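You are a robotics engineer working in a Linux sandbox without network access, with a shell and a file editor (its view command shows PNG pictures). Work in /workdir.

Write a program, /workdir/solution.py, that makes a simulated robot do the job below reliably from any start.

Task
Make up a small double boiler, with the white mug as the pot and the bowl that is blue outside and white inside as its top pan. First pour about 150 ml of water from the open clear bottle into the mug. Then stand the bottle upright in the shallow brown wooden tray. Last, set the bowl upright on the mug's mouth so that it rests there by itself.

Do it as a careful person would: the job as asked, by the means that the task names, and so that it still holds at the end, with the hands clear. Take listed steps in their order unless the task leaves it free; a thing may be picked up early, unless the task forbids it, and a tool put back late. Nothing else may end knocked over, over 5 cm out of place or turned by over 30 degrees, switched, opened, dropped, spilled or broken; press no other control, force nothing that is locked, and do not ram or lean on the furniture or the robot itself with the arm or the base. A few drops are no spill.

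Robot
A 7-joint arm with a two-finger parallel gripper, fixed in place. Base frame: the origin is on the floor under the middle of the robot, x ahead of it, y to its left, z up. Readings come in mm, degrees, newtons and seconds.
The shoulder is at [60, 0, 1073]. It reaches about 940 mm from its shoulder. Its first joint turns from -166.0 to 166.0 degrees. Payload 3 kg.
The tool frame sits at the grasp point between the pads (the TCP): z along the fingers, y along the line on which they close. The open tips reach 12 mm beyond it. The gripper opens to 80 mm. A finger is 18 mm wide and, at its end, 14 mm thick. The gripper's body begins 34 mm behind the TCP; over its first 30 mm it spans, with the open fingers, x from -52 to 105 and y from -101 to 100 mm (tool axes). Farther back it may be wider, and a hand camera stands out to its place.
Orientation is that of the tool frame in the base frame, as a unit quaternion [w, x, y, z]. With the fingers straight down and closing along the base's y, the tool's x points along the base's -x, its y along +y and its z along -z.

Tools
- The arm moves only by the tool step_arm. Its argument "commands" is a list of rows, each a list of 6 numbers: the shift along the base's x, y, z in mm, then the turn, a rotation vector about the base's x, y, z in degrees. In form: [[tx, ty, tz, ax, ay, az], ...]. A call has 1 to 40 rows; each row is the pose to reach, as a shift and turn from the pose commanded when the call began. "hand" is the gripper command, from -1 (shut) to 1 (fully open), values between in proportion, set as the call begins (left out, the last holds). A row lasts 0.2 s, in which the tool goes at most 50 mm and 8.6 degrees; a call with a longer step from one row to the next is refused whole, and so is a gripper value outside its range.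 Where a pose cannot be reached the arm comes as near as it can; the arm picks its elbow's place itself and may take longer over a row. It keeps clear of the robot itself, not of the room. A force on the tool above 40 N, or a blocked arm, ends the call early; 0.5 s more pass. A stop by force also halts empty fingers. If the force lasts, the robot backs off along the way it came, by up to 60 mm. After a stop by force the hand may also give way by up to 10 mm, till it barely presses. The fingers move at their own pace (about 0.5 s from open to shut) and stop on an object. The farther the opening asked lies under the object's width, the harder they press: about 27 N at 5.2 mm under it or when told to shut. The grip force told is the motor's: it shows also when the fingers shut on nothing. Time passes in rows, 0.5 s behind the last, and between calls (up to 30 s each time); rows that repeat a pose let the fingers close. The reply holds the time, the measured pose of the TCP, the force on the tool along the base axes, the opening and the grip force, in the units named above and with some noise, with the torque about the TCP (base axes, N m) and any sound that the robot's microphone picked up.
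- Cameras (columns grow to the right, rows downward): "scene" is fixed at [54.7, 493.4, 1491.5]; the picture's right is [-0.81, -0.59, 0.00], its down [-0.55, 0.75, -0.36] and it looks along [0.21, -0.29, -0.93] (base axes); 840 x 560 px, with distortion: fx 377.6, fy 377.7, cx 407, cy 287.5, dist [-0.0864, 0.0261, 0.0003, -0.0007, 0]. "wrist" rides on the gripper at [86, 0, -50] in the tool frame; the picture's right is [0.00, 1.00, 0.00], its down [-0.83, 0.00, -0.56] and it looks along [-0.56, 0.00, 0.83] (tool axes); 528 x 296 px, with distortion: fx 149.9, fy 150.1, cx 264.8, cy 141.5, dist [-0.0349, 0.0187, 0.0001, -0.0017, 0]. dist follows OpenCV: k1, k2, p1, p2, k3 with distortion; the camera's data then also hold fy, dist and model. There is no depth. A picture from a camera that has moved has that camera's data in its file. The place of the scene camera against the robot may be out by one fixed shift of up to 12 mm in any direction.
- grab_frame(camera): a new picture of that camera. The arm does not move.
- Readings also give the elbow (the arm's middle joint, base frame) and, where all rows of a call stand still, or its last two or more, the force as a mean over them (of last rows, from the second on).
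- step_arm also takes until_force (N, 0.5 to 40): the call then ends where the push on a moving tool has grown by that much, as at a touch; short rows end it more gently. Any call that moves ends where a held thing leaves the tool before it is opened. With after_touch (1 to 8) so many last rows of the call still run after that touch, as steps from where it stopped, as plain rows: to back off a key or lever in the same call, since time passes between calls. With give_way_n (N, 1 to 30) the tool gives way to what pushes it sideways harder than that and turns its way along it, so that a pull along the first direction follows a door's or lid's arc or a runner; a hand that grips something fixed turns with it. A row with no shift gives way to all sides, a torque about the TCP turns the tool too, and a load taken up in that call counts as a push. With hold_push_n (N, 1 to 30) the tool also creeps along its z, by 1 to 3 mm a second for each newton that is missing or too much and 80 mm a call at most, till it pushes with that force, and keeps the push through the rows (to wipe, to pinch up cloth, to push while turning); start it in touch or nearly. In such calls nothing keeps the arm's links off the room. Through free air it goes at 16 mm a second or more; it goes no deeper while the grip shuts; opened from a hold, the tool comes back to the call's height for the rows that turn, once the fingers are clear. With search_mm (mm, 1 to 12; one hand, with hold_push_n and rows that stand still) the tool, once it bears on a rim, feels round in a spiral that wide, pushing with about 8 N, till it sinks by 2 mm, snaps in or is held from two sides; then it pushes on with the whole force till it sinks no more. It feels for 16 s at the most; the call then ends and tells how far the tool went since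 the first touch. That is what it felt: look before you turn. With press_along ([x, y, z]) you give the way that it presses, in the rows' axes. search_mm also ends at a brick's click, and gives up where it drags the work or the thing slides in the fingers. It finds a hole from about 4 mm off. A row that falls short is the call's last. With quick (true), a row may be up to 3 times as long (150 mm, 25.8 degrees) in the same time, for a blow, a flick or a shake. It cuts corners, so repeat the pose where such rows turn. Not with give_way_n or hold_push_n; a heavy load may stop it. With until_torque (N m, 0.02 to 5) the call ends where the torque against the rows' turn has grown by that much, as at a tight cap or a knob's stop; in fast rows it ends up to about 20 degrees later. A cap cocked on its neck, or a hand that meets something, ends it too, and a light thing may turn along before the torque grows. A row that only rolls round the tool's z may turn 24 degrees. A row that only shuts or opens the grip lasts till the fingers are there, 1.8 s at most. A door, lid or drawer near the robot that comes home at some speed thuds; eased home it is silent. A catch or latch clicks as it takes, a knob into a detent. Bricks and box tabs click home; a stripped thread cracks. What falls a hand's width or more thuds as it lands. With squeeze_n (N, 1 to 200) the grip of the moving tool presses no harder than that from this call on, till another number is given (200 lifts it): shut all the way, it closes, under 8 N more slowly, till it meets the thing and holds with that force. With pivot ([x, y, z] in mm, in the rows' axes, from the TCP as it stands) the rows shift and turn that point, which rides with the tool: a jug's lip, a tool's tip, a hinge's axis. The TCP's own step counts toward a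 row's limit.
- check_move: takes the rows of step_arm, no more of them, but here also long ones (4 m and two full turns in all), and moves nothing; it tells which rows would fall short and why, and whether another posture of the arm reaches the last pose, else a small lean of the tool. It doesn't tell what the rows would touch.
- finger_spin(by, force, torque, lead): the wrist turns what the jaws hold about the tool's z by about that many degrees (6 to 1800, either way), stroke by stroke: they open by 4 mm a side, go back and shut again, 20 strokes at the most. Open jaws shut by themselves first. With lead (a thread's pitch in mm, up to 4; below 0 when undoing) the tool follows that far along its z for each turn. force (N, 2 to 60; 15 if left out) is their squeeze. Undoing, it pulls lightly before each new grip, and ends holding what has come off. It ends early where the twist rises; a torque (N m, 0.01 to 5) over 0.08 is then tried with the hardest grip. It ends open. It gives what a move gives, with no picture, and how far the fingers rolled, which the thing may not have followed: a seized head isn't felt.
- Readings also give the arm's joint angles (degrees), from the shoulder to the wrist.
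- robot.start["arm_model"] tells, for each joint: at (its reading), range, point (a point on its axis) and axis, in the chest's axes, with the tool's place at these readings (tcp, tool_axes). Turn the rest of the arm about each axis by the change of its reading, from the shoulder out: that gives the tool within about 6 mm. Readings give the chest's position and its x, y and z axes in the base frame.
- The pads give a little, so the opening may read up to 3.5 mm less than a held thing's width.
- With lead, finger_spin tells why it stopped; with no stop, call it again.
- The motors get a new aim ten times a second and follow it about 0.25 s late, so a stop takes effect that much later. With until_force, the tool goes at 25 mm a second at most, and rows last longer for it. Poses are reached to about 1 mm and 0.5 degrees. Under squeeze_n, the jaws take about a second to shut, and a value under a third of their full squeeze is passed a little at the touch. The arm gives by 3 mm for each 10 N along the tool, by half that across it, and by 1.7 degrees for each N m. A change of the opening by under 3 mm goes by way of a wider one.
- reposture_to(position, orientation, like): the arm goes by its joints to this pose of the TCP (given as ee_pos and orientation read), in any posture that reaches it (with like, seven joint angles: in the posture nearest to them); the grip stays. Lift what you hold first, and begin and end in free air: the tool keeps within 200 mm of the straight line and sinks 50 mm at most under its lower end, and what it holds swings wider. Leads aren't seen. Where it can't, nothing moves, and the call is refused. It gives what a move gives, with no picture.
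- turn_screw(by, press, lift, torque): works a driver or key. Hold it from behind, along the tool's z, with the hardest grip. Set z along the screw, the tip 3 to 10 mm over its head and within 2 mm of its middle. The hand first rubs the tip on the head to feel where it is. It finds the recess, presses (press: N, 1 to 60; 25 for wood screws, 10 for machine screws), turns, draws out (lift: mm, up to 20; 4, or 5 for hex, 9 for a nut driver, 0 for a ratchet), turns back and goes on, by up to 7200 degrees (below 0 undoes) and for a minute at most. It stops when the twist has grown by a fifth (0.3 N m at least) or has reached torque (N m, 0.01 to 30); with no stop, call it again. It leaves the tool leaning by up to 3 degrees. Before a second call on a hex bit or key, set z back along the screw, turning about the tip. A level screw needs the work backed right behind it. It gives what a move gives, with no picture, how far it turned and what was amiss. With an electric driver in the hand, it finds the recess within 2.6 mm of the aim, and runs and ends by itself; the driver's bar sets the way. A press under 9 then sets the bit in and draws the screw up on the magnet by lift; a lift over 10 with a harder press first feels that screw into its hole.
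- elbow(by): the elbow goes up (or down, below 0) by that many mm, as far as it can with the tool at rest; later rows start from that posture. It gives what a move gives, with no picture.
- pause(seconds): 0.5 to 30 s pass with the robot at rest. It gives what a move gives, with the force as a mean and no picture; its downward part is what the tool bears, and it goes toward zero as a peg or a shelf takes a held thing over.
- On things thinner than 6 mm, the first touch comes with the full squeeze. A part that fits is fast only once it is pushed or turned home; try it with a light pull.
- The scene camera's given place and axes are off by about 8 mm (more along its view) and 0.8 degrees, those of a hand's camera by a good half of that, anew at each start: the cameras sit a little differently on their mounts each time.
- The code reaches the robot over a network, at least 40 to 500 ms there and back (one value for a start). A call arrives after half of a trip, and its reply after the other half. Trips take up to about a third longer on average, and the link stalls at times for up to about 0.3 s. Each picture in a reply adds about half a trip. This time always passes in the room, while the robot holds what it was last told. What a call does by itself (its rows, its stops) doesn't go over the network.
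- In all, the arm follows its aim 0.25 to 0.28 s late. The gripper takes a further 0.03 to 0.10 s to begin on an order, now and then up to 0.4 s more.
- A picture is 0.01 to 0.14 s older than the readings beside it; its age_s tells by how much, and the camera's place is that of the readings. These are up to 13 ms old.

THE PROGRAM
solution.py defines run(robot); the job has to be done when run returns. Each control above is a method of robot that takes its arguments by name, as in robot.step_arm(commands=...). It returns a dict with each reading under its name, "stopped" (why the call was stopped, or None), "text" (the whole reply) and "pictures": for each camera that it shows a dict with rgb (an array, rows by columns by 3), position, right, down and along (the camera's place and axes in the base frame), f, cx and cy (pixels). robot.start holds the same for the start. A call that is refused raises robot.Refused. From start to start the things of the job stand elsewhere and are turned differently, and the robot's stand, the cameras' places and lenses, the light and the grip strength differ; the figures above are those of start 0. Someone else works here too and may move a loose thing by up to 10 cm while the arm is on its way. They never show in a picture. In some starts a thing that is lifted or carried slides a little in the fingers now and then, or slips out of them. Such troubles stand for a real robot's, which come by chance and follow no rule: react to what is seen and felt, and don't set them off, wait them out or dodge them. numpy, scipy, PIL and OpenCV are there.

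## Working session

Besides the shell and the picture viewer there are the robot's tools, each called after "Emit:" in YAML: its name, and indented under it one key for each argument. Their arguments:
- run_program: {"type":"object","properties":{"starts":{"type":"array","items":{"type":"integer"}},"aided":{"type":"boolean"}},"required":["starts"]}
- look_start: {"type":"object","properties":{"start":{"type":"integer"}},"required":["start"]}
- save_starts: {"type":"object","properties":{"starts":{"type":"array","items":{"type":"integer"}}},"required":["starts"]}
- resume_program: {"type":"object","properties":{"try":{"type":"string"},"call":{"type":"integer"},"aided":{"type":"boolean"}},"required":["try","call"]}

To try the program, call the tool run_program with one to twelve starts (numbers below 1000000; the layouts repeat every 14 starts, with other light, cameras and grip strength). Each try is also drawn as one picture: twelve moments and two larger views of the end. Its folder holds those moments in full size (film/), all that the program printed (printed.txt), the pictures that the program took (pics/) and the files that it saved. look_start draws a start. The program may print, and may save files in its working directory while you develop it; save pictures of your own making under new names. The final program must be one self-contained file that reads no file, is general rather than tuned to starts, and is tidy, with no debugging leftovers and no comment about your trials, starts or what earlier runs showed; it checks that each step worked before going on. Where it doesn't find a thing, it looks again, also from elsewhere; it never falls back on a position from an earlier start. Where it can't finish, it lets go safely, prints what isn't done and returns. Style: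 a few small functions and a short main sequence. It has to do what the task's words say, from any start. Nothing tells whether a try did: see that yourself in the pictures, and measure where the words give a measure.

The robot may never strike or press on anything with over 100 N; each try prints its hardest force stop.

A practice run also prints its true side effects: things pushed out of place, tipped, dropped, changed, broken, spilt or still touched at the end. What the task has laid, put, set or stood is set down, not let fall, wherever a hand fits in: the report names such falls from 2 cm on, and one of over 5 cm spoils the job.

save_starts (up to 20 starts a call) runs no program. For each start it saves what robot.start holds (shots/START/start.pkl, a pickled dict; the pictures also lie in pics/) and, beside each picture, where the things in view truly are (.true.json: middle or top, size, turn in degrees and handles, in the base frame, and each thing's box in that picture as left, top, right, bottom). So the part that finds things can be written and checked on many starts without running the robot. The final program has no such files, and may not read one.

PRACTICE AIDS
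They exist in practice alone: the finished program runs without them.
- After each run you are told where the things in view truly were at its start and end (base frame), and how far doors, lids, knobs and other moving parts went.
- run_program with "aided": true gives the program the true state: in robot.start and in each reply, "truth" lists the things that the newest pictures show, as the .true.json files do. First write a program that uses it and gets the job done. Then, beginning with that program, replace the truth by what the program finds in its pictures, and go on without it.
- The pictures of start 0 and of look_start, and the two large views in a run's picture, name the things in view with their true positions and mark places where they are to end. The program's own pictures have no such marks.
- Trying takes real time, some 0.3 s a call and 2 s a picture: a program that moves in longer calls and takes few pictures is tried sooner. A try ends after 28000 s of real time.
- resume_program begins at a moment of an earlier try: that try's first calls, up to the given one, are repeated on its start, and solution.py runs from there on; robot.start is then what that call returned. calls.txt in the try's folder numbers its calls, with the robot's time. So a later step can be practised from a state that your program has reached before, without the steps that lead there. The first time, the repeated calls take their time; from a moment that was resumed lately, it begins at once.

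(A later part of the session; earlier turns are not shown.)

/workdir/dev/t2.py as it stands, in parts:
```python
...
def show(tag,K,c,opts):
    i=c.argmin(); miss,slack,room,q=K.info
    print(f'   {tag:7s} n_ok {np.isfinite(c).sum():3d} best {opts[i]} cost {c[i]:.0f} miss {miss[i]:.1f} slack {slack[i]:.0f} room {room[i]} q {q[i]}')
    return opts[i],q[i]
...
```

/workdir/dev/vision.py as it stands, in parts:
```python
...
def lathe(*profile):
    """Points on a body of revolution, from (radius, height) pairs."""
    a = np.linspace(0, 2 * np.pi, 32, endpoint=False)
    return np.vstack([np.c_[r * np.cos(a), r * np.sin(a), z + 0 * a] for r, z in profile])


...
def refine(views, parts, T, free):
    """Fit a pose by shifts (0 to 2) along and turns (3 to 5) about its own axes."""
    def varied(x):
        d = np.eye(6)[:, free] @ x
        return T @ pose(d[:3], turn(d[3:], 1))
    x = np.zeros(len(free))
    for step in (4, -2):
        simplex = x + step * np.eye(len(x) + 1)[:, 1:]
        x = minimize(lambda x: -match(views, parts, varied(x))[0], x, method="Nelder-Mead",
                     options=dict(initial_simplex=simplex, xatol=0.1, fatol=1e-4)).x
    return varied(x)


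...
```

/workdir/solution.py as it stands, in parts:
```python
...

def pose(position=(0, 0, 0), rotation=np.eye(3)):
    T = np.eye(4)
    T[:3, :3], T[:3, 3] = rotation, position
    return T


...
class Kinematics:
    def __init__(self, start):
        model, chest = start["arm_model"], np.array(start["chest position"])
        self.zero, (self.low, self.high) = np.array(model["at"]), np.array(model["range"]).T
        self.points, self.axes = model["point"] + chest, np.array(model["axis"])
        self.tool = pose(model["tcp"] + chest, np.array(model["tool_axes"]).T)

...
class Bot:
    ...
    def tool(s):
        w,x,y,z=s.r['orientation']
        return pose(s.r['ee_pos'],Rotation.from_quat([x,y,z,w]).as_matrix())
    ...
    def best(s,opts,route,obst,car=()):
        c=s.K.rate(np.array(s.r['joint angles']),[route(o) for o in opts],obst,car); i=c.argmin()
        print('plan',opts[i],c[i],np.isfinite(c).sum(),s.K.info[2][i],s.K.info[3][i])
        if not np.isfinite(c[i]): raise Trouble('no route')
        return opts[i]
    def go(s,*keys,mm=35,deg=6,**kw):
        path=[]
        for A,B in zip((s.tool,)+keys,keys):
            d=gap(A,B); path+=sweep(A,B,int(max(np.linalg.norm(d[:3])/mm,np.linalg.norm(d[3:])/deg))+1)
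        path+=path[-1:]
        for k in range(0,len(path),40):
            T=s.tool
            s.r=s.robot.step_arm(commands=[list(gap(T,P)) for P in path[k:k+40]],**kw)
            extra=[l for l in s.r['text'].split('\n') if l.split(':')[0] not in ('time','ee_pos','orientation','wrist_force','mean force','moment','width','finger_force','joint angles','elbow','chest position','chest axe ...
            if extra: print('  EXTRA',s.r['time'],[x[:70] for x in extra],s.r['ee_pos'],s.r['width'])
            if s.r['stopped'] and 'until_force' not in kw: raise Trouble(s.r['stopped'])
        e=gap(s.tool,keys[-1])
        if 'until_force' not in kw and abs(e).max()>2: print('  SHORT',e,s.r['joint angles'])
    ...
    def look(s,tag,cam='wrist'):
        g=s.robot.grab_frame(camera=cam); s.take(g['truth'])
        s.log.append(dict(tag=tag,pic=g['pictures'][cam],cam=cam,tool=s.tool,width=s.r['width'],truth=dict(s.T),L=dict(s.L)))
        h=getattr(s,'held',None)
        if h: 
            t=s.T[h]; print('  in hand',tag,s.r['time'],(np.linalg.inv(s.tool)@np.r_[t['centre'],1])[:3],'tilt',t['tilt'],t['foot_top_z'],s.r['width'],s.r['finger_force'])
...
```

```bash
cd /workdir/dev; cat > sol.py <<'E'
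"""Makes up a double boiler: pours water from the bottle into the mug, stands the bottle in the tray
and sets the bowl on the mug.

Units are mm, degrees and N. Poses are 4 x 4 matrices in the base frame; the origin of a thing is the
middle of its foot. Things are found by fitting their outlines to pictures of the wrist camera.
"""
import cv2
import numpy as np
from numpy.linalg import inv, norm
from scipy.optimize import minimize
from scipy.spatial.transform import Rotation

DESK = 740.0
CRUISE = 1120.0                      # at this height the hand clears everything on the desk
AXIS = np.array([60.0, 0.0, 0.0])    # the arm's first joint turns about the vertical through this point
UP = np.array([0.0, 0.0, 1.0])
RADIUS = dict(bottle=32, mug=39, bowl=75, tray=50)
HEIGHT = dict(bottle=213, mug=95, bowl=68, tray=22)
RING_HEIGHT = 198.7                  # of the yellow ring on the bottle's neck
TRAY_FLOOR = 5.0
TRAY_INSIDE = np.array([136.0, 86.0])
WANTED_ML = 150.0
ML_PER_NEWTON = 102.0


class Trouble(Exception):
    """A step didn't work as planned."""


def require(condition, complaint):
    if not condition:
        raise Trouble(complaint)


# ---------------------------------------------------------------- geometry

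def pose(position=(0, 0, 0), rotation=np.eye(3)):
    T = np.eye(4)
    T[:3, :3], T[:3, 3] = rotation, position
    return T


def turn(axis, degrees):
    return Rotation.from_rotvec(np.multiply(axis, degrees), degrees=True).as_matrix()


def toward(degrees):
    return turn(UP, degrees)[:, 0]


def bearing(T):
    return np.degrees(np.arctan2(T[1, 3] - AXIS[1], T[0, 3] - AXIS[0]))


def lean(T):
    return np.degrees(np.arccos(min(T[2, 2], 1)))


def raised(T, by):
    return pose(by * UP) @ T


def at_cruise(T):
    return raised(T, CRUISE - T[2, 3])


def drawn_back(tool, by):
    return tool @ pose(-by * UP)


def moved(T, points):
    return points @ T[:3, :3].T + T[:3, 3]


def gap(A, B):
    """The shift and the turn from pose A to pose B, as a row for step_arm."""
    return np.r_[B[:3, 3] - A[:3, 3], Rotation.from_matrix(B[:3, :3] @ A[:3, :3].T).as_rotvec(degrees=True)]


def apart(A, B):
    return norm(A[:2, 3] - B[:2, 3])


def sweep(A, B, n):
    """n poses from A to B: straight if they lie close, else swinging round the robot."""
    swing = bearing(B) - bearing(A)
    swing *= abs(swing) > 15

    def swung(degrees):
        return pose(AXIS, turn(UP, degrees)) @ pose(-AXIS)
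    d = gap(A, swung(-swing) @ B)
    return [swung(swing * s) @ pose(A[:3, 3] + d[:3] * s, turn(d[3:], s) @ A[:3, :3]) for s in np.arange(1, n + 1) / n]


def lathe(*profile):
    """Points on a body of revolution, from (radius, height) pairs."""
    a = np.linspace(0, 2 * np.pi, 32, endpoint=False)
    return np.vstack([np.c_[r * np.cos(a), r * np.sin(a), z + 0 * a] for r, z in profile])


def box(xs, ys, zs):
    return np.stack(np.meshgrid(xs, ys, zs), -1).reshape(-1, 3).astype(float)


# ---------------------------------------------------------------- seeing

# A shape is a list of convex parts, each with the colour that sets it off.
RING = lathe((14.3, RING_HEIGHT - 1.9), (14.3, RING_HEIGHT + 1.9))
RIM = lathe((74.6, 68.3))
SHAPES = dict(
    mug=[(lathe((33.5, 0), (38, 10), (40, 95)), "white")],
    bowl=[(lathe((28, 0), (52, 18), (67, 38), (75.5, 67)), "pale"), (RIM, "white")],
    tray=[(box((-74, 74), (-49, 49), (0, 20)), "brown")],
    bottle=[(lathe((29, 0), (32, 60), (32, 105)), "pale"), (lathe((29, 0), (32, 60), (31, 139)), "pale"), (RING, "yellow")])
LEAST_FIT = dict(mug=0.4, bowl=0.4, tray=0.4, bottle=0.25)
HANDLE = [(box((42, 76), (-7, 7), (22, 86)), "white")]
RING_FRONT = [(np.r_[RING[i:i + 5], RING[i + 32:i + 37]], "yellow") for i in (8, 12, 16, 20)]
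COVER = dict(bottle=lathe((34, 0), (34, 140), (18, 185), (18, 215)), bowl=lathe((35, -2), (55, 16), (70, 38), (78, 69)))

# The hand, in the tool frame.
FINGER = np.r_[box((-11, 11), (-3, 15), (13, -12)), box((-11, 11), (14, 35), (-36,))]
PALM = box((-50, 25), (-100, 100), (-33,))
OPEN_TIPS = np.array([[0.8, -44.2, 2.1], [0.8, 44.2, 2.1]])


def colour_maps(rgb):
    """How well each pixel shows each colour, from 0 to 1, judged against the desk's wood; and its lightness."""
    r, g, b = np.log(rgb.astype(np.float32) + 4).transpose(2, 0, 1)
    wood = (abs(r - g - 0.2) < 0.08) & (abs(g - b - 0.33) < 0.15) & (g > 4.5)
    red, warm, light = (x - (np.median(x[wood]) if wood.sum() > 2000 else usual)
                        for x, usual in ((r - g, 0.2), (g - b, 0.3), (g, 5.0)))
    pale = -(red + warm) / 0.35
    maps = dict(pale=pale,
                white=np.minimum.reduce([pale, (warm + 0.6) / 0.2, (light + 1.0) / 0.5]),
                brown=np.minimum((red - 0.5 * warm) / 0.1, (0.5 - warm) / 0.2),
                yellow=(warm - 2 * np.maximum(red, -0.03) - 0.05) / 0.4)
    return dict({colour: np.clip(m, 0, 1) for colour, m in maps.items()}, light=3 * light)


class View:
    """A wrist picture freed of its distortion, as colour maps that are blank where the hand hides the room."""
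    MARGIN = 10

    def __init__(self, picture, tool, width, mount):
        self.tool = tool
        self.axes = np.array([picture[k] for k in ("right", "down", "along")])
        self.eye = picture["position"] + mount @ self.axes
        self.focal = np.array([picture["f"], picture["fy"]])
        self.centre = np.array([picture["cx"], picture["cy"]]) + self.MARGIN
        real, ideal = (np.vstack([np.c_[np.diag(self.focal), c], UP]) for c in (self.centre - self.MARGIN, self.centre))
        size = [n + 2 * self.MARGIN for n in picture["rgb"].shape[1::-1]]
        warp = cv2.initUndistortRectifyMap(real, np.array(picture["dist"]), None, ideal, size, cv2.CV_32F)
        self.rgb = cv2.remap(picture["rgb"], *warp, cv2.INTER_LINEAR)
        self.maps = {colour: cv2.remap(m, *warp, cv2.INTER_LINEAR, borderValue=np.nan)
                     for colour, m in colour_maps(picture["rgb"]).items()}
        finger = FINGER + (0, width / 2, 0)
        for part in (PALM, finger, finger * (1, -1, 1)):
            self.blank(moved(tool, part))

    def project(self, points):
        c = (points - self.eye) @ self.axes.T
        return (self.centre + self.focal * c[..., :2] / np.maximum(c[..., 2:], 5)).astype(np.float32)

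    def blank(self, points):
        hull = cv2.convexHull(self.project(points)).round().astype(np.int32)
        hidden = cv2.fillConvexPoly(np.zeros(self.rgb.shape[:2], np.uint8), hull, 1) > 0
        for m in self.maps.values():
            m[hidden] = np.nan

    def sample(self, colour, pixels):
        return cv2.remap(self.maps[colour], pixels.astype(np.float32), None, cv2.INTER_LINEAR, borderValue=np.nan)

    def contrast(self, points, colour):
        """How much more of a colour lies inside the points' outline than outside it, and the share in sight."""
        hull = cv2.convexHull(self.project(points))[:, 0]
        loop = np.r_[hull, hull[:1]] @ (1, 1j)
        arc = np.r_[0, np.cumsum(abs(np.diff(loop)))]
        edge = np.interp(np.arange(-1, 65) / 64 * arc[-1], arc, loop, period=arc[-1])
        outward = np.exp(1j * np.angle(edge[2:] - edge[:-2])) * -1j
        steps = max(cv2.contourArea(hull) / arc[-1], 1.5) ** np.linspace(0, 1, 4)
        probes = edge[1:-1] + outward * np.r_[-steps, steps][:, None]
        values = self.sample(colour, np.dstack([probes.real, probes.imag]))
        jumps = values[:4] - values[4:]
        if colour == "light":        # an edge counts whichever side is lighter
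            jumps = np.minimum(abs(jumps[:2]), 0.6)
        return np.nansum(jumps) / jumps.size, np.isfinite(jumps).mean()


def match(views, shape, T):
    """The mean contrast of a shape at the pose T, and the mean share of it in sight."""
    return np.mean([view.contrast(moved(T, points), colour) for view in views for points, colour in shape], 0)


def fit(views, shape, T):
    contrast, in_sight = match(views, shape, T)
    return contrast / (in_sight + 0.2)


def refine(views, shape, T, free):
    """Improve a pose by shifts along (0 to 2) and turns about (3 to 5) its own axes."""
    def varied(x):
        d = np.eye(6)[:, free] @ x
        return T @ pose(d[:3], turn(d[3:], 1))
    x = np.zeros(len(free))
    for step in (4, -2):
        options = dict(initial_simplex=x + step * np.eye(len(x) + 1)[:, 1:], xatol=0.1, fatol=1e-4)
        x = minimize(lambda x: -match(views, shape, varied(x))[0], x, method="Nelder-Mead", options=options).x
    return varied(x)


def search(views, name, around, reach, others):
    """The pose of a thing that stands within reach of a point, level with it and beside the others; or None."""
    shape, steps = SHAPES[name], np.arange(-reach, reach + 1, 10.0)
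    places = box(steps, steps, [0])
    places = places[norm(places, axis=1) <= reach] + around
    for other, T in others.items():
        places = places[norm(places[:, :2] - T[:2, 3], axis=1) > RADIUS[other] + 15]
    points, colour = shape[0]
    middle = points.mean(0)
    inside, outside = (middle + (points[::4] - middle) * scale for scale in (0.6, (1.7, 1.7, 1)))
    rough = sum(sign * np.nan_to_num(view.sample(colour, view.project(places[:, None] + probes)), nan=0.5).mean(1)
                for view in views for probes, sign in ((inside, 1), (outside, -1)))
    yaws, free = (range(0, 180, 15), [0, 1, 5]) if name == "tray" else ([0], [0, 1])
    poses = [pose(place, turn(UP, yaw)) for place in places[np.argsort(-rough)[:200]] for yaw in yaws]
    starts = []
    for T in sorted(poses, key=lambda T: -fit(views, shape, T)):
        if len(starts) < 4 and all(apart(T, S) > 25 for S in starts):
            starts.append(T)
    best = max((refine(views, shape, T, free) for T in starts), key=lambda T: fit(views, shape, T))
    if name == "mug":
        turned = [best @ pose(rotation=turn(UP, yaw)) for yaw in range(0, 360, 10)]
        best = max(turned, key=lambda T: match(views, HANDLE, T)[0])
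    return best if fit(views, shape, best) > LEAST_FIT[name] else None


def fit_bowl(views, guess):
    """The bowl's pose near a guess, with its tilt."""
    shape, free = SHAPES["bowl"] + [(RIM, "light")], [0, 1, 2, 3, 4]
    by_colour = refine(views, SHAPES["bowl"], guess, free)
    return max((refine(views, shape, T, free) for T in (guess, by_colour)), key=lambda T: match(views, shape, T)[0])


def camera_shift(views):
    """How far the camera sits off its given place, from where the dark tips of the open fingers show."""
    view = views[0]
    tips = moved(view.tool, OPEN_TIPS)
    given = view.project(tips)
    (left, top), (right, bottom) = (given + [(-40, -35), (40, 35)]).astype(int)
    light = cv2.GaussianBlur(np.max([v.rgb.max(2) for v in views], 0), (0, 0), 0.7)
    dark = np.uint8(light < 0.5 * np.median(light[top:bottom, left:right]))
    _, _, stats, blobs = cv2.connectedComponentsWithStats(cv2.morphologyEx(dark, cv2.MORPH_OPEN, np.ones((7, 7))))
    blobs = blobs[(stats[:, 4] > 300) & (stats[:, 4] < 2500)]
    require(len(blobs) >= 2, "the finger tips don't show")
    seen = np.array([blobs[norm(blobs - pixel, axis=1).argmin()] for pixel in given])
    require(norm(seen - given, axis=1).max() < 45 and abs(seen[0, 1] - seen[1, 1]) < 5, "the finger tips don't show")
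    rays = np.c_[(seen - view.centre) / view.focal, [1, 1]]
    depth = norm(tips[0] - tips[1]) / norm(rays[0] - rays[1])
    return ((tips - view.eye) @ view.axes.T - rays * depth).mean(0)


# ---------------------------------------------------------------- planning

# Balls (x, y, z, radius) that fill the hand, in the tool frame, and the things, in their own frames.
HAND_BALLS = np.array([(x, y, -47, 13) for x in (-9, 9) for y in (-89, -60, 60, 89)]
                      + [(0, y, -78, 31) for y in (-72, -36, 0, 36, 72)]
                      + [(-36, 0, -60, 24), (90, 0, -57, 24), (0, -62, -128, 30), (0, -47, 0, 13), (0, 47, 0, 13)]
                      + [(0, 0, z, 50) for z in (-135, -185, -235)], float)
BALLS = dict(bottle=np.array([(0, 0, z, r) for z, r in ((33, 33), (65, 33), (95, 33), (125, 33), (160, 24), (198, 16))]),
             bowl=np.array([(*(50 * toward(a) + 50 * UP), 30) for a in range(0, 360, 45)] + [(0, 0, 30, 30)]))


class Planner:
    """Plays routes through on the arm's model."""

    def __init__(self, start):
        model, chest = start["arm_model"], np.array(start["chest position"])
        self.zero, (self.low, self.high) = np.array(model["at"]), np.array(model["range"]).T
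        self.points, self.axes = model["point"] + chest, np.array(model["axis"])
        self.tool = pose(model["tcp"] + chest, np.array(model["tool_axes"]).T)

    def forward(self, q):
        """The joints' points and axes and the tool's pose for each row of joint angles."""
        T, points, axes = np.tile(np.eye(4), (len(q), 1, 1)), [], []
        for i, (point, axis) in enumerate(zip(self.points, self.axes)):
            points.append(T[:, :3, :3] @ point + T[:, :3, 3])
            axes.append(T[:, :3, :3] @ axis)
            T[:, :3, :3] = T[:, :3, :3] @ turn(axis, q[:, i:i + 1] - self.zero[i])
            T[:, :3, 3] = points[-1] - T[:, :3, :3] @ point
        return np.stack(points, 1), np.stack(axes, 1), T @ self.tool

    def follow(self, q, goals):
        """Move the joints toward the goals by least motion, as the arm does; gives them and the miss."""
        for _ in range(5):
            points, axes, T = self.forward(q)
            twist = Rotation.from_matrix(goals[:, :3, :3] @ T[:, :3, :3].swapaxes(1, 2)).as_rotvec()
            error = np.c_[(goals - T)[:, :3, 3] / 300, twist]
            Jt = np.concatenate([np.cross(axes, T[:, None, :3, 3] - points) / 300, axes], 2)
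            step = (Jt @ np.linalg.solve(Jt.swapaxes(1, 2) @ Jt + 1e-3 * np.eye(6), error[..., None]))[..., 0]
            q = np.clip(q + np.degrees(step / np.maximum(1, 3 * abs(step).max(1, keepdims=True))), self.low, self.high)
        return q, 300 * norm(error, axis=1)

    def room(self, q, balls, obstacles):
        """How far the forearm and the tool's balls keep from each upright cylinder (x, y, radius, top)."""
        points, axes, T = self.forward(q)
        wrist, forearm, side = points[:, 4], axes[:, 4], axes[:, 5]
        links = [wrist, wrist + 80 * side, wrist + 70 * side - 100 * forearm, wrist - 210 * forearm, points[:, 3]]
        centres = np.hstack([np.stack(links, 1), balls[:, :3] @ T[:, :3, :3].swapaxes(1, 2) + T[:, None, :3, 3]])
        beside = norm(centres[:, :, None, :2] - obstacles[:, :2], axis=3) - obstacles[:, 2]
        above = centres[:, :, None, 2] - obstacles[:, 3]
        radii = np.r_[58, 55, 42, 62, 90, balls[:, 3]]
        return (np.hypot(np.maximum(beside, 0), np.maximum(above, 0)) - radii[:, None]).min(1)

    def costs(self, joints, routes, balls, obstacles):
        """Each route's cost from tight passes, joint limits and travel; infinite where it can't be taken."""
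        q = np.tile(joints, (len(routes), 1))
        here = self.forward(q[:1])[2][0]
        paths = np.array([[T for A, B in zip([here] + route, route) for T in sweep(A, B, 6)] for route in routes])
        travel, miss, slack, room = 0, 0, np.inf, np.inf
        for goals in paths.swapaxes(0, 1):
            before, (q, error) = q, self.follow(q, goals)
            travel += abs(q - before).max(1)
            miss = np.maximum(miss, error)
            slack = np.minimum(slack, np.c_[q - self.low, self.high - q, q[:, 3] - 22].min(1))
            room = np.minimum(room, self.room(q, balls, obstacles))
        cost = (np.maximum(40 - room, 0) ** 2).sum(1) + np.maximum(25 - slack, 0) ** 2 + 100 * miss + 0.2 * travel
        return np.where((miss < 4) & (slack > 1) & (room.min(1) > 0), cost, np.inf)


# ---------------------------------------------------------------- the robot at its desk

class Worker:
    """The robot, with what it knows of the things and what it holds."""

    def __init__(self, robot):
        self.robot, self.reading, self.planner = robot, robot.start, Planner(robot.start)
        self.mount = np.zeros(3)     # the camera's shift, in its own axes
        self.things = {}             # their poses as last seen standing
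        self.held = None
        self.grasp = None            # the held thing's pose in the tool frame
        self.picked_at = None        # the tool's pose and the held thing's as the fingers shut
        self.full_weight = None      # the bottle's, before any pouring

    @property
    def tool(self):
        return pose(self.reading["ee_pos"], Rotation.from_quat(np.roll(self.reading["orientation"], -1)).as_matrix())

    def holding_at(self, T):
        """The tool pose that puts the held thing at T."""
        return T @ inv(self.grasp)

    def move(self, *goals, pace=1.0, touch=None):
        """Go through the goals. With touch (N), end where the tool meets something and tell whether it did."""
        path = []
        for A, B in zip((self.tool,) + goals, goals):
            steps = [gap(P, Q) for P, Q in zip([A] + sweep(A, B, 8), sweep(A, B, 8))]
            path += sweep(A, B, int(8 * max(max(norm(d[:3]) / 35, norm(d[3:]) / 6) for d in steps) / pace) + 1)
        path += path[-1:]
        for i in range(0, len(path), 40):
            rows = [gap(self.tool, T).tolist() for T in path[i:i + 40]]
            self.reading = self.robot.step_arm(commands=rows, **({"until_force": touch} if touch else {}))
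            if touch and "as much as was asked" in (self.reading["stopped"] or ""):
                return True
            require(not self.reading["stopped"], self.reading["stopped"])
            miss = gap(self.tool, path[i:i + 40][-1])
            require(norm(miss[:3]) < 15 and norm(miss[3:]) < 4, "the arm fell short of a pose")
        return False

    def set_fingers(self, opening):
        self.reading = self.robot.step_arm(commands=[[0] * 6] * 5, hand=min(opening / 40 - 1, 1))

    def weigh(self, seconds):
        self.reading = self.robot.pause(seconds=seconds)
        return -self.reading["mean force"][2]

    def look(self):
        return View(self.robot.grab_frame(camera="wrist")["pictures"]["wrist"], self.tool, self.reading["width"], self.mount)

    def overlook(self, azimuth, radius, height):
        """Bring the hand, fingers down and elbow up, to a place over the desk."""
        rotation = turn(UP, azimuth) @ turn([0, 1, 0], 187)
        self.reading = self.robot.reposture_to(position=(AXIS + radius * toward(azimuth) + height * UP).tolist(),
                                               orientation=np.roll(Rotation.from_matrix(rotation).as_quat(), 1).tolist(),
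                                               like=[azimuth, -10, 0, 115, 0, 80, 0])

    def others(self, name):
        beneath = dict(bottle="tray", tray="bottle", bowl="mug", mug=None)[name]
        return {k: T for k, T in self.things.items() if k not in (name, beneath, self.held)}

    def spot(self, name, view):
        """Find a thing anew near where it was last seen; gives how far it has shifted, or None."""
        if self.held:
            view.blank(moved(view.tool @ self.grasp, COVER[self.held]))
        before = self.things[name]
        found = search([view], name, before[:3, 3], 130, self.others(name))
        if found is not None:
            self.things[name] = found
            return apart(before, found)

    def plan(self, options, route, passing=()):
        """The option with the best route; the things in passing are no obstacles."""
        obstacles = [(0, 0, np.inf, DESK)]
        for name, T in self.things.items():
            if name != self.held and name not in passing:
                obstacles.append((*T[:2, 3], 88 if name == "tray" else RADIUS[name], T[2, 3] + HEIGHT[name]))
                obstacles += [(*moved(T, 58 * toward(0))[:2], 20, DESK + 88)] * (name == "mug")
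        balls = HAND_BALLS
        if self.held:
            balls = np.r_[balls, np.c_[moved(self.grasp, BALLS[self.held][:, :3]), BALLS[self.held][:, 3]]]
        costs = self.planner.costs(self.reading["joint angles"], [route(o) for o in options], balls, np.array(obstacles))
        require(np.isfinite(costs.min()), "no free way was found")
        return options[costs.argmin()]

    def approach(self, name, options, route, looks, passing=()):
        """Take the best route toward a thing up to its last look, and start over if the thing has been moved.
        looks are indices into the route. Gives the option taken."""
        for _ in range(4):
            option, reached = self.plan(options, route, passing), 0
            way = route(option)
            for index in looks:
                self.move(*route(option)[reached:index + 1])
                view, reached = self.look(), index + 1
                self.check_grasp(view)
                shift = self.spot(name, view)
                if shift is None or shift > 20:
                    self.move(*way[index::-1])
                    require(shift is not None, f"the {name} isn't where it was")
                    break
            else:
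                return option
        raise Trouble(f"the {name} keeps moving")

    def take(self, name, T, widths):
        """Shut the fingers on the thing that stands at T."""
        self.set_fingers(0)
        require(widths[0] < self.reading["width"] < widths[1], f"the fingers missed the {name}")
        self.held, self.grasp, self.picked_at = name, inv(self.tool) @ T, (self.tool, T)

    def check_grasp(self, view):
        """Follow how the held thing has slid in the fingers."""
        if self.held == "bottle":
            self.grasp = bottle_in_hand(self, view)
        elif self.held == "bowl":
            seen = fit_bowl([view], view.tool @ self.grasp)
            require(fit([view], SHAPES["bowl"], seen) > 0.15, "the bowl doesn't show in the hand")
            self.grasp = inv(view.tool) @ seen

    def release(self):
        """Open gently and draw the hand back."""
        self.set_fingers(self.reading["width"] + 7)
        self.set_fingers(48 if self.held == "bowl" else 80)
        self.held = None
        self.move(drawn_back(self.tool, 75), pace=0.4)

    def let_go(self):
        """Set what the hand still holds down where it was taken from, and bring the hand clear."""
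        if self.held and self.weigh(2) > 1:
            origin = self.picked_at[0]
            if apart(self.tool, origin) > 20:
                self.move(at_cruise(self.tool), at_cruise(origin))
            self.move(raised(origin, -10), pace=0.12, touch=2)
        if self.tool[2, 3] < CRUISE - 20 or self.held:
            self.release()
            self.move(at_cruise(self.tool))


def survey(worker):
    """Sweep over the desk, calibrate the camera and find the things; a second, wider sweep if need be."""
    worker.set_fingers(80)
    missing = list(SHAPES)
    for azimuths, radius, height in ((range(0, 101, 25), 480, 1160), (range(140, -50, -30), 400, 1220)):
        views = []
        for azimuth in azimuths:
            worker.overlook(azimuth, radius, height)
            views.append(worker.look())
        shift = camera_shift(views)
        worker.mount = worker.mount + shift
        for view in views:
            view.eye = view.eye + shift @ view.axes
        worker.things = {}
        for name in SHAPES:
            found = search(views, name, AXIS + DESK * UP, 980, worker.others(name))
            if found is not None:
                worker.things[name] = found
        missing = [name for name in SHAPES if name not in worker.things]
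        if not missing:
            return
    raise Trouble(f"the {missing[0]} wasn't found")


def look_over(worker, name):
    """Look at a thing from above, and survey the desk again if it isn't there."""
    for _ in range(2):
        if name in worker.things:
            T = worker.things[name]
            worker.overlook(bearing(T), np.clip(apart(T, pose(AXIS)) - 120, 400, 620), CRUISE + 20)
            view = worker.look()
            if worker.spot(name, view) is not None:
                return view
        survey(worker)
    raise Trouble(f"the {name} wasn't found")


# ---------------------------------------------------------------- the bottle

def facing(T, heading):
    """The upright pose at T's place, its x turned by heading from the way out from the robot."""
    return pose(T[:3, 3], turn(UP, bearing(T) + heading))


def ring_in_hand(view, grasp):
    """Where the held bottle's yellow ring is in the tool frame."""
    starts = [view.tool @ grasp @ pose(shift) for shift in box(range(-12, 13, 3), [0], range(-30, 9, 2))]
    best = refine([view], RING_FRONT, max(starts, key=lambda T: match([view], RING_FRONT, T)[0]), [0, 1, 2])
    require(fit([view], RING_FRONT, best) > 0.22, "the bottle has slipped in the hand")
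    return moved(inv(view.tool) @ best, RING_HEIGHT * UP)


def bottle_in_hand(worker, view):
    """The bottle's pose in the tool frame: it slides along its length and pivots just above the pads."""
    require(worker.reading["width"] > 50, "the bottle has slipped in the hand")
    first = inv(worker.picked_at[0]) @ worker.picked_at[1]
    ahead, _, above = moved(inv(first), ring_in_hand(view, first)) - RING_HEIGHT * UP
    lever = RING_HEIGHT + above - inv(first)[2, 3] - 15
    tilt = turn([0, 1, 0], np.degrees(ahead / lever))
    return first @ pose([ahead, 0, RING_HEIGHT + above], tilt) @ pose(-RING_HEIGHT * UP)


def pick_bottle(worker):
    """Take the bottle from the side, at the height that keeps its ring in the camera's sight."""
    for name in ("mug", "bottle"):
        view = look_over(worker, name)
    height = np.clip(RING_HEIGHT + 1 - moved(inv(view.tool), view.eye)[0] - 3.5, 104, 120)
    side_grip = pose([-4, 0, height], turn([0, 1, 0], 4) @ np.array([[0, 0, 1], [0, -1, 0], [1, 0, 0]]))

    def route(heading):
        grip = facing(worker.things["bottle"], heading) @ side_grip
        hover = raised(drawn_back(grip, 125), 60)
        return [at_cruise(drawn_back(grip, 75)), hover, drawn_back(grip, 75), grip, raised(grip, 130)]
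    heading = worker.approach("bottle", range(-100, 101, 10), route, looks=[1, 2], passing=["bottle"])
    *_, grip, lifted = route(heading)
    require(not worker.move(grip, pace=0.15, touch=4), "the fingers met something beside the bottle")
    worker.take("bottle", facing(worker.things["bottle"], heading), widths=(52, 68))
    ring = moved(worker.tool, ring_in_hand(worker.look(), worker.grasp))
    stood = pose(ring - RING_HEIGHT * UP, worker.picked_at[1][:3, :3])
    worker.grasp, worker.picked_at = inv(worker.tool) @ stood, (worker.tool, stood)
    worker.move(lifted, pace=0.5)
    worker.check_grasp(worker.look())


def tilted_over(T, heading, aside, tilt):
    """The bottle's pose as it tilts toward the thing at T; its lip comes down to the mug's mouth on the way."""
    upright = facing(T, heading)
    way = upright[:3, :3] @ toward(aside)
    stages = [0, 40, 45, 60, 72, 85]
    lip = (T[:3, 3] - way * np.interp(tilt, stages, [70, 35, 26, 12, 12, 12])
           + UP * np.interp(tilt, stages, [350, 310, 225, 178, 146, 125]))
    return pose(lip, turn(np.cross(UP, way), tilt)) @ pose(-13 * way - HEIGHT["bottle"] * UP, upright[:3, :3])


def pour_water(worker):
    """Tilt the bottle over the mug bit by bit till it has become lighter by the water wanted."""
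    pick_bottle(worker)
    if worker.full_weight is None:
        worker.full_weight = worker.weigh(20)

    def poured(seconds):
        return (worker.full_weight - worker.weigh(seconds)) * ML_PER_NEWTON

    def at(option, *tilts):
        return [worker.holding_at(tilted_over(worker.things["mug"], *option, tilt)) for tilt in tilts]
    options = [(heading, aside) for heading in range(-120, 136, 15) for aside in (-55, 55)]
    option = worker.approach("mug", options, lambda o: at(o, 0, 40, 45, 60, 72, 88, 45, 0), looks=[1, 2])
    tilt, amount = 45, 0
    try:
        for tilt in (60, 72):
            worker.move(*at(option, tilt), pace=0.4)
            worker.check_grasp(worker.look())
        tilt = 76
        while amount < WANTED_ML - 6:
            tilt += np.clip((WANTED_ML - amount) / 40, 0.3, 2)
            require(tilt < 105, "the bottle gives no more water")
            worker.move(*at(option, tilt), pace=0.17)
            amount = poured(4)
            if amount > WANTED_ML - 25:
                amount = poured(10)
    finally:
        worker.move(*at(option, *[t for t in (72, 60, 45, 40) if t <= tilt], 0), pace=0.7)
    print(f"Poured {poured(10):.0f} ml.")


def stand_bottle(worker):
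    """Set the bottle down in the middle of the tray and see that it stands there."""
    if not worker.held:
        look_over(worker, "tray")
        pick_bottle(worker)

    def route(option):
        tray = worker.things["tray"]
        down = worker.holding_at(raised(facing(tray, option[0]), TRAY_FLOOR))
        peek = worker.holding_at(tilted_over(tray, *option, 40))
        return [peek, raised(down, 130), raised(down, 30), down, drawn_back(down, 75), at_cruise(drawn_back(down, 75))]
    options = [(heading, aside) for heading in range(-100, 101, 10) for aside in (-70, 70)]
    option = worker.approach("tray", options, route, looks=[0], passing=["tray"])
    worker.move(*route(option)[1:3], pace=0.7)
    worker.check_grasp(worker.look())
    _, _, above, down, *_ = route(option)
    worker.move(above)
    touched = worker.move(raised(down, -12), pace=0.06, touch=2)
    require(touched and abs(worker.tool[2, 3] - down[2, 3]) < 8, "the bottle didn't meet the tray's floor")
    worker.things["bottle"] = worker.tool @ worker.grasp
    worker.things["bottle"] = raised(facing(worker.things["bottle"], 0), DESK + TRAY_FLOOR - worker.things["bottle"][2, 3])
    worker.release()
    stands = worker.spot("bottle", worker.look()) is not None
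    worker.move(at_cruise(worker.tool))
    look_over(worker, "tray")
    offset = moved(inv(worker.things["tray"]), worker.things["bottle"][:3, 3])[:2]
    require(stands and all(abs(offset) < TRAY_INSIDE / 2 - 24), "the bottle doesn't stand in the tray")


# ---------------------------------------------------------------- the bowl

def rim_grip(side, hand):
    """The tool's pose on the bowl's rim, in the bowl's frame, with either finger (hand is 1 or -1) inside."""
    rotation = turn([0, 1, 0], 20) @ np.array([[0, hand, 0], [hand, 0, 0], [0, 0, -1]])
    return pose(rotation=turn(UP, side)) @ pose([76, 0, HEIGHT["bowl"]] + 15 * rotation[:, 2], rotation)


def pick_bowl(worker):
    """Pinch the bowl's rim on the side toward the robot, and lift it."""
    for name in ("mug", "bowl"):
        look_over(worker, name)
    worker.set_fingers(48)

    def route(option):
        grip = facing(worker.things["bowl"], 0) @ rim_grip(*option)
        near = drawn_back(grip, 60)
        return [at_cruise(near), raised(near, 100), near, grip, raised(grip, 140)]
    options = [(side, hand) for side in range(75, 286, 15) for hand in (1, -1)]
    option = worker.approach("bowl", options, route, looks=[1, 2], passing=["bowl"])
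    *_, grip, lifted = route(option)
    require(not worker.move(grip, pace=0.15, touch=4), "the fingers met something beside the bowl's rim")
    worker.take("bowl", facing(worker.things["bowl"], option[0]), widths=(1.5, 18))
    worker.move(lifted, pace=0.5)
    require(worker.weigh(2) > 2, "the bowl didn't come along")
    worker.check_grasp(worker.look())


def seat_bowl(worker):
    """Set the bowl level in the mug's mouth and see that it rests there."""
    pick_bowl(worker)

    def route(side):
        seat = worker.holding_at(raised(facing(worker.things["mug"], side), HEIGHT["mug"]))
        return [raised(seat, 60), raised(seat, 30), seat, drawn_back(seat, 75), raised(drawn_back(seat, 75), 100)]
    side = worker.approach("mug", range(0, 360, 15), route, looks=[0, 1], passing=["mug"])
    seat = route(side)[2]
    worker.move(raised(seat, 10), pace=0.3)
    require(worker.move(raised(seat, -12), pace=0.04, touch=2), "the bowl didn't meet the mug")
    guess = worker.tool @ worker.grasp
    worker.release()
    worker.move(raised(worker.tool, 100))
    seen = fit_bowl([worker.look()], guess)
    print(f"The bowl leans by {lean(seen):.0f} degrees, {apart(seen, worker.things['mug']):.0f} mm off the mug's middle.")


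# ---------------------------------------------------------------- the job

def attempt(worker, step):
    """Do a step; after a mishap, let go safely and try again."""
    for _ in range(4):
        try:
            step(worker)
            return True
        except (Trouble, worker.robot.Refused) as mishap:
            print(f"{step.__name__}: {mishap}")
        try:
            worker.let_go()
        except (Trouble, worker.robot.Refused) as mishap:
            print(f"while letting go: {mishap}")
    return False


def run(robot):
    worker = Worker(robot)
    steps = [(survey, "finding the things"), (pour_water, "pouring the water"),
             (stand_bottle, "standing the bottle in the tray"), (seat_bowl, "setting the bowl on the mug")]
    for i, (step, _) in enumerate(steps):
        if not attempt(worker, step):
            print("Not done:", ", ".join(words for _, words in steps[i:]))
            return
    print("Done.")
E
cat > wrap.py <<'E'

# ======== development wrapper
import pickle, traceback
np.set_printoptions(precision=1, suppress=True, linewidth=200)
LOG=[]; TRUTH={}
def _truth(tr):
    for t in tr or []:
        k={'water bottle':'bottle','mug':'mug','bowl':'bowl','piece tray':'tray'}.get(t['name'])
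        if k: TRUTH[k]=t
def _true_foot(k):
    t=TRUTH[k]; p=np.array(t.get('centre',t.get('top'))[:2])
    return p-17.8*toward(t['yaw'])[:2] if k=='mug' else p
def _look(self):
    g=self.robot.grab_frame(camera='wrist'); _truth(g.get('truth'))
    tag='/'.join(f.name for f in traceback.extract_stack()[-4:-1])
    LOG.append(dict(tag=tag,pic=g['pictures']['wrist'],cam='wrist',tool=self.tool,width=self.reading['width'],truth=dict(TRUTH),L={k:np.r_[_true_foot(k),740] for k in TRUTH},mount=self.mount,held=self.held,grasp=self.grasp,things=dict(self.things),time=self.reading['time']))
    return View(g['pictures']['wrist'],self.tool,self.reading['width'],self.mount)
Worker.look=_look
_search=search
def search(views,name,around,reach,others):
    T=_search(views,name,around,reach,others)
    print(f'  [{len(LOG)-1}] {name}',None if T is None else f'{T[:3,3]} yaw {np.degrees(np.arctan2(T[1,0],T[0,0])):.0f} fit {fit(views,SHAPES[name],T):.2f}'+(f' err {T[:2,3]-_true_foot(name)}' if name in TRUTH else ''))
    return T
_costs=Planner.costs
def _c(self,*a):
    c=_costs(self,*a); print('  plan cost',round(c.min()),'of',np.isfinite(c).sum()) if np.isfinite(c.min()) else print('  plan NONE',a[0]); return c
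Planner.costs=_c
_plan=Worker.plan
def _p(self,*a,**k):
    o=_plan(self,*a,**k); print('  option',o,'t',self.reading['time']); return o
Worker.plan=_p
_cg=Worker.check_grasp
def _g(self,view):
    _cg(self,view)
    if self.held:
        T=view.tool@self.grasp; c=moved(T,UP*HEIGHT[self.held]/2); t=TRUTH.get(self.held)
        print(f'  [{len(LOG)-1}] in hand',moved(inv(view.tool),c),f'lean {lean(T):.1f} width',self.reading['width'],*(('err',c-t['centre'],'true',t['tilt']) if t else ()))
Worker.check_grasp=_g
_w=Worker.weigh
def _wg(self,s):
    w=_w(self,s); print(f'  weigh {s} {w:.2f}', f'{(self.full_weight-w)*102:.0f} ml at {lean(self.tool@self.grasp):.1f}' if self.held=='bottle' and self.full_weight else ''); return w
Worker.weigh=_wg
_run=run
def run(robot):
    _truth(robot.start.get('truth'))
    try: _run(robot)
    except Exception: traceback.print_exc(file=__import__('sys').stdout)
    finally:
        pickle.dump(LOG,open('log.pkl','wb')); print(' '*1500)
E
cat sol.py wrap.py > ../solution.py; cd ..; python -c "import solution"; cat dev/t2.py | head -40
```

```text
import pickle, json, sys, time
from motion import *
np.set_printoptions(precision=0,suppress=True,linewidth=200)
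def layout(i):
    T={}
    for t in json.load(open(f'../shots/{i}/pics/000_scene.true.json'))['things']:
        T.setdefault(t['name'],t)
    f=lambda v: np.array([v[0],v[1],DESK])
    m=T['mug']
    return dict(bottle=f(T['water bottle']['centre']),mug=f(m['centre'])-18.5*toward(m['yaw']),bowl=f(T['bowl']['centre']),tray=f(T['piece tray']['top'])),m['yaw']
def obst(L,yaw,skip,handle=True):
    o={'desk':[(0,0,5000,DESK)],'bottle':[(*L['bottle'][:2],32,958)],'mug':[(*L['mug'][:2],39,835),(*(L['mug']+58*toward(yaw))[:2],20,828)] if handle else [(*L['mug'][:2],78,835)],'bowl':[(*L['bowl'][:2],75,808)],'tray':[(*L['tray'][:2],88,762)]}
    return np.array(sum((v for k,v in o.items() if k not in skip),[]))
def show(tag,K,c,opts):
    i=c.argmin(); miss,slack,room,q=K.info
    print(f'   {tag:7s} n_ok {np.isfinite(c).sum():3d} best {opts[i]} cost {c[i]:.0f} miss {miss[i]:.1f} slack {slack[i]:.0f} room {room[i]} q {q[i]}')
    return opts[i],q[i]
for i in range(14):
    s=pickle.load(open(f'../shots/{i}/start.pkl','rb')); K=Kinematics(s); L,yaw=layout(i); print(i); t0=time.time()
    az=bearing(L['bottle'])
    q=K.follow(np.array([[az,0,0,110,0,80,0.]]),survey_pose(az)[None],30)[0][0]
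    opts=list(range(-120,121,10))
    h,q=show('grasp',K,K.rate(q,[bottle_route(L['bottle'],az+h) for h in opts],obst(L,yaw,['bottle'])),opts)
    held=np.linalg.inv(bottle_grip(np.zeros(3),0))
    car=[np.r_[(held@[0,0,z,1])[:3],r] for z,r in ((33,33),(65,33),(95,33),(125,33),(160,24),(198,16))]
    az=bearing(L['mug']); opts=[(h,a) for h in range(-120,121,15) for a in (-40,40)]
    (h,a),q=show('pour',K,K.rate(q,[[pour_pose(L['mug'],az+h,a,t)@np.linalg.inv(held) for t in (0,45,72,88,45,0)] for h,a in opts],obst(L,yaw,['bottle']),car),opts)
    az=bearing(L['tray']); opts=list(range(-120,121,10))
    def tr(h):
        r=bottle_route(L['tray']+5*UP,az+h); return r[::-1]
    h,q=show('tray',K,K.rate(q,[tr(h) for h in opts],obst(L,yaw,['bottle'])),opts)
    L['bottle']=L['tray']
    az=bearing(L['bowl']); opts=[(h,s) for h in range(0,360,15) for s in (-1,1)]
    q=K.follow(np.array([[az,0,0,110,0,80,0.]]),survey_pose(az)[None],30)[0][0]
    def br(h,s):
        G=rim_grip(L['bowl'],az+h,s); near=G@pose([0,0,-70]); return [shifted(near,[0,0,160]),near,G,shifted(G,[0,0,140])]
    (h,sg),q=show('bowl',K,K.rate(q,[br(*o) for o in opts],obst(L,yaw,['bowl'])),opts)
    az2=bearing(L['mug']); opts=list(range(-180,180,15))
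    def pr(h):
        G=rim_grip(L['mug']+85*UP,az2+h,sg); near=G@pose([0,0,-70]); return [shifted(G,[0,0,55]),G,near,shifted(near,[0,0,100])]
```

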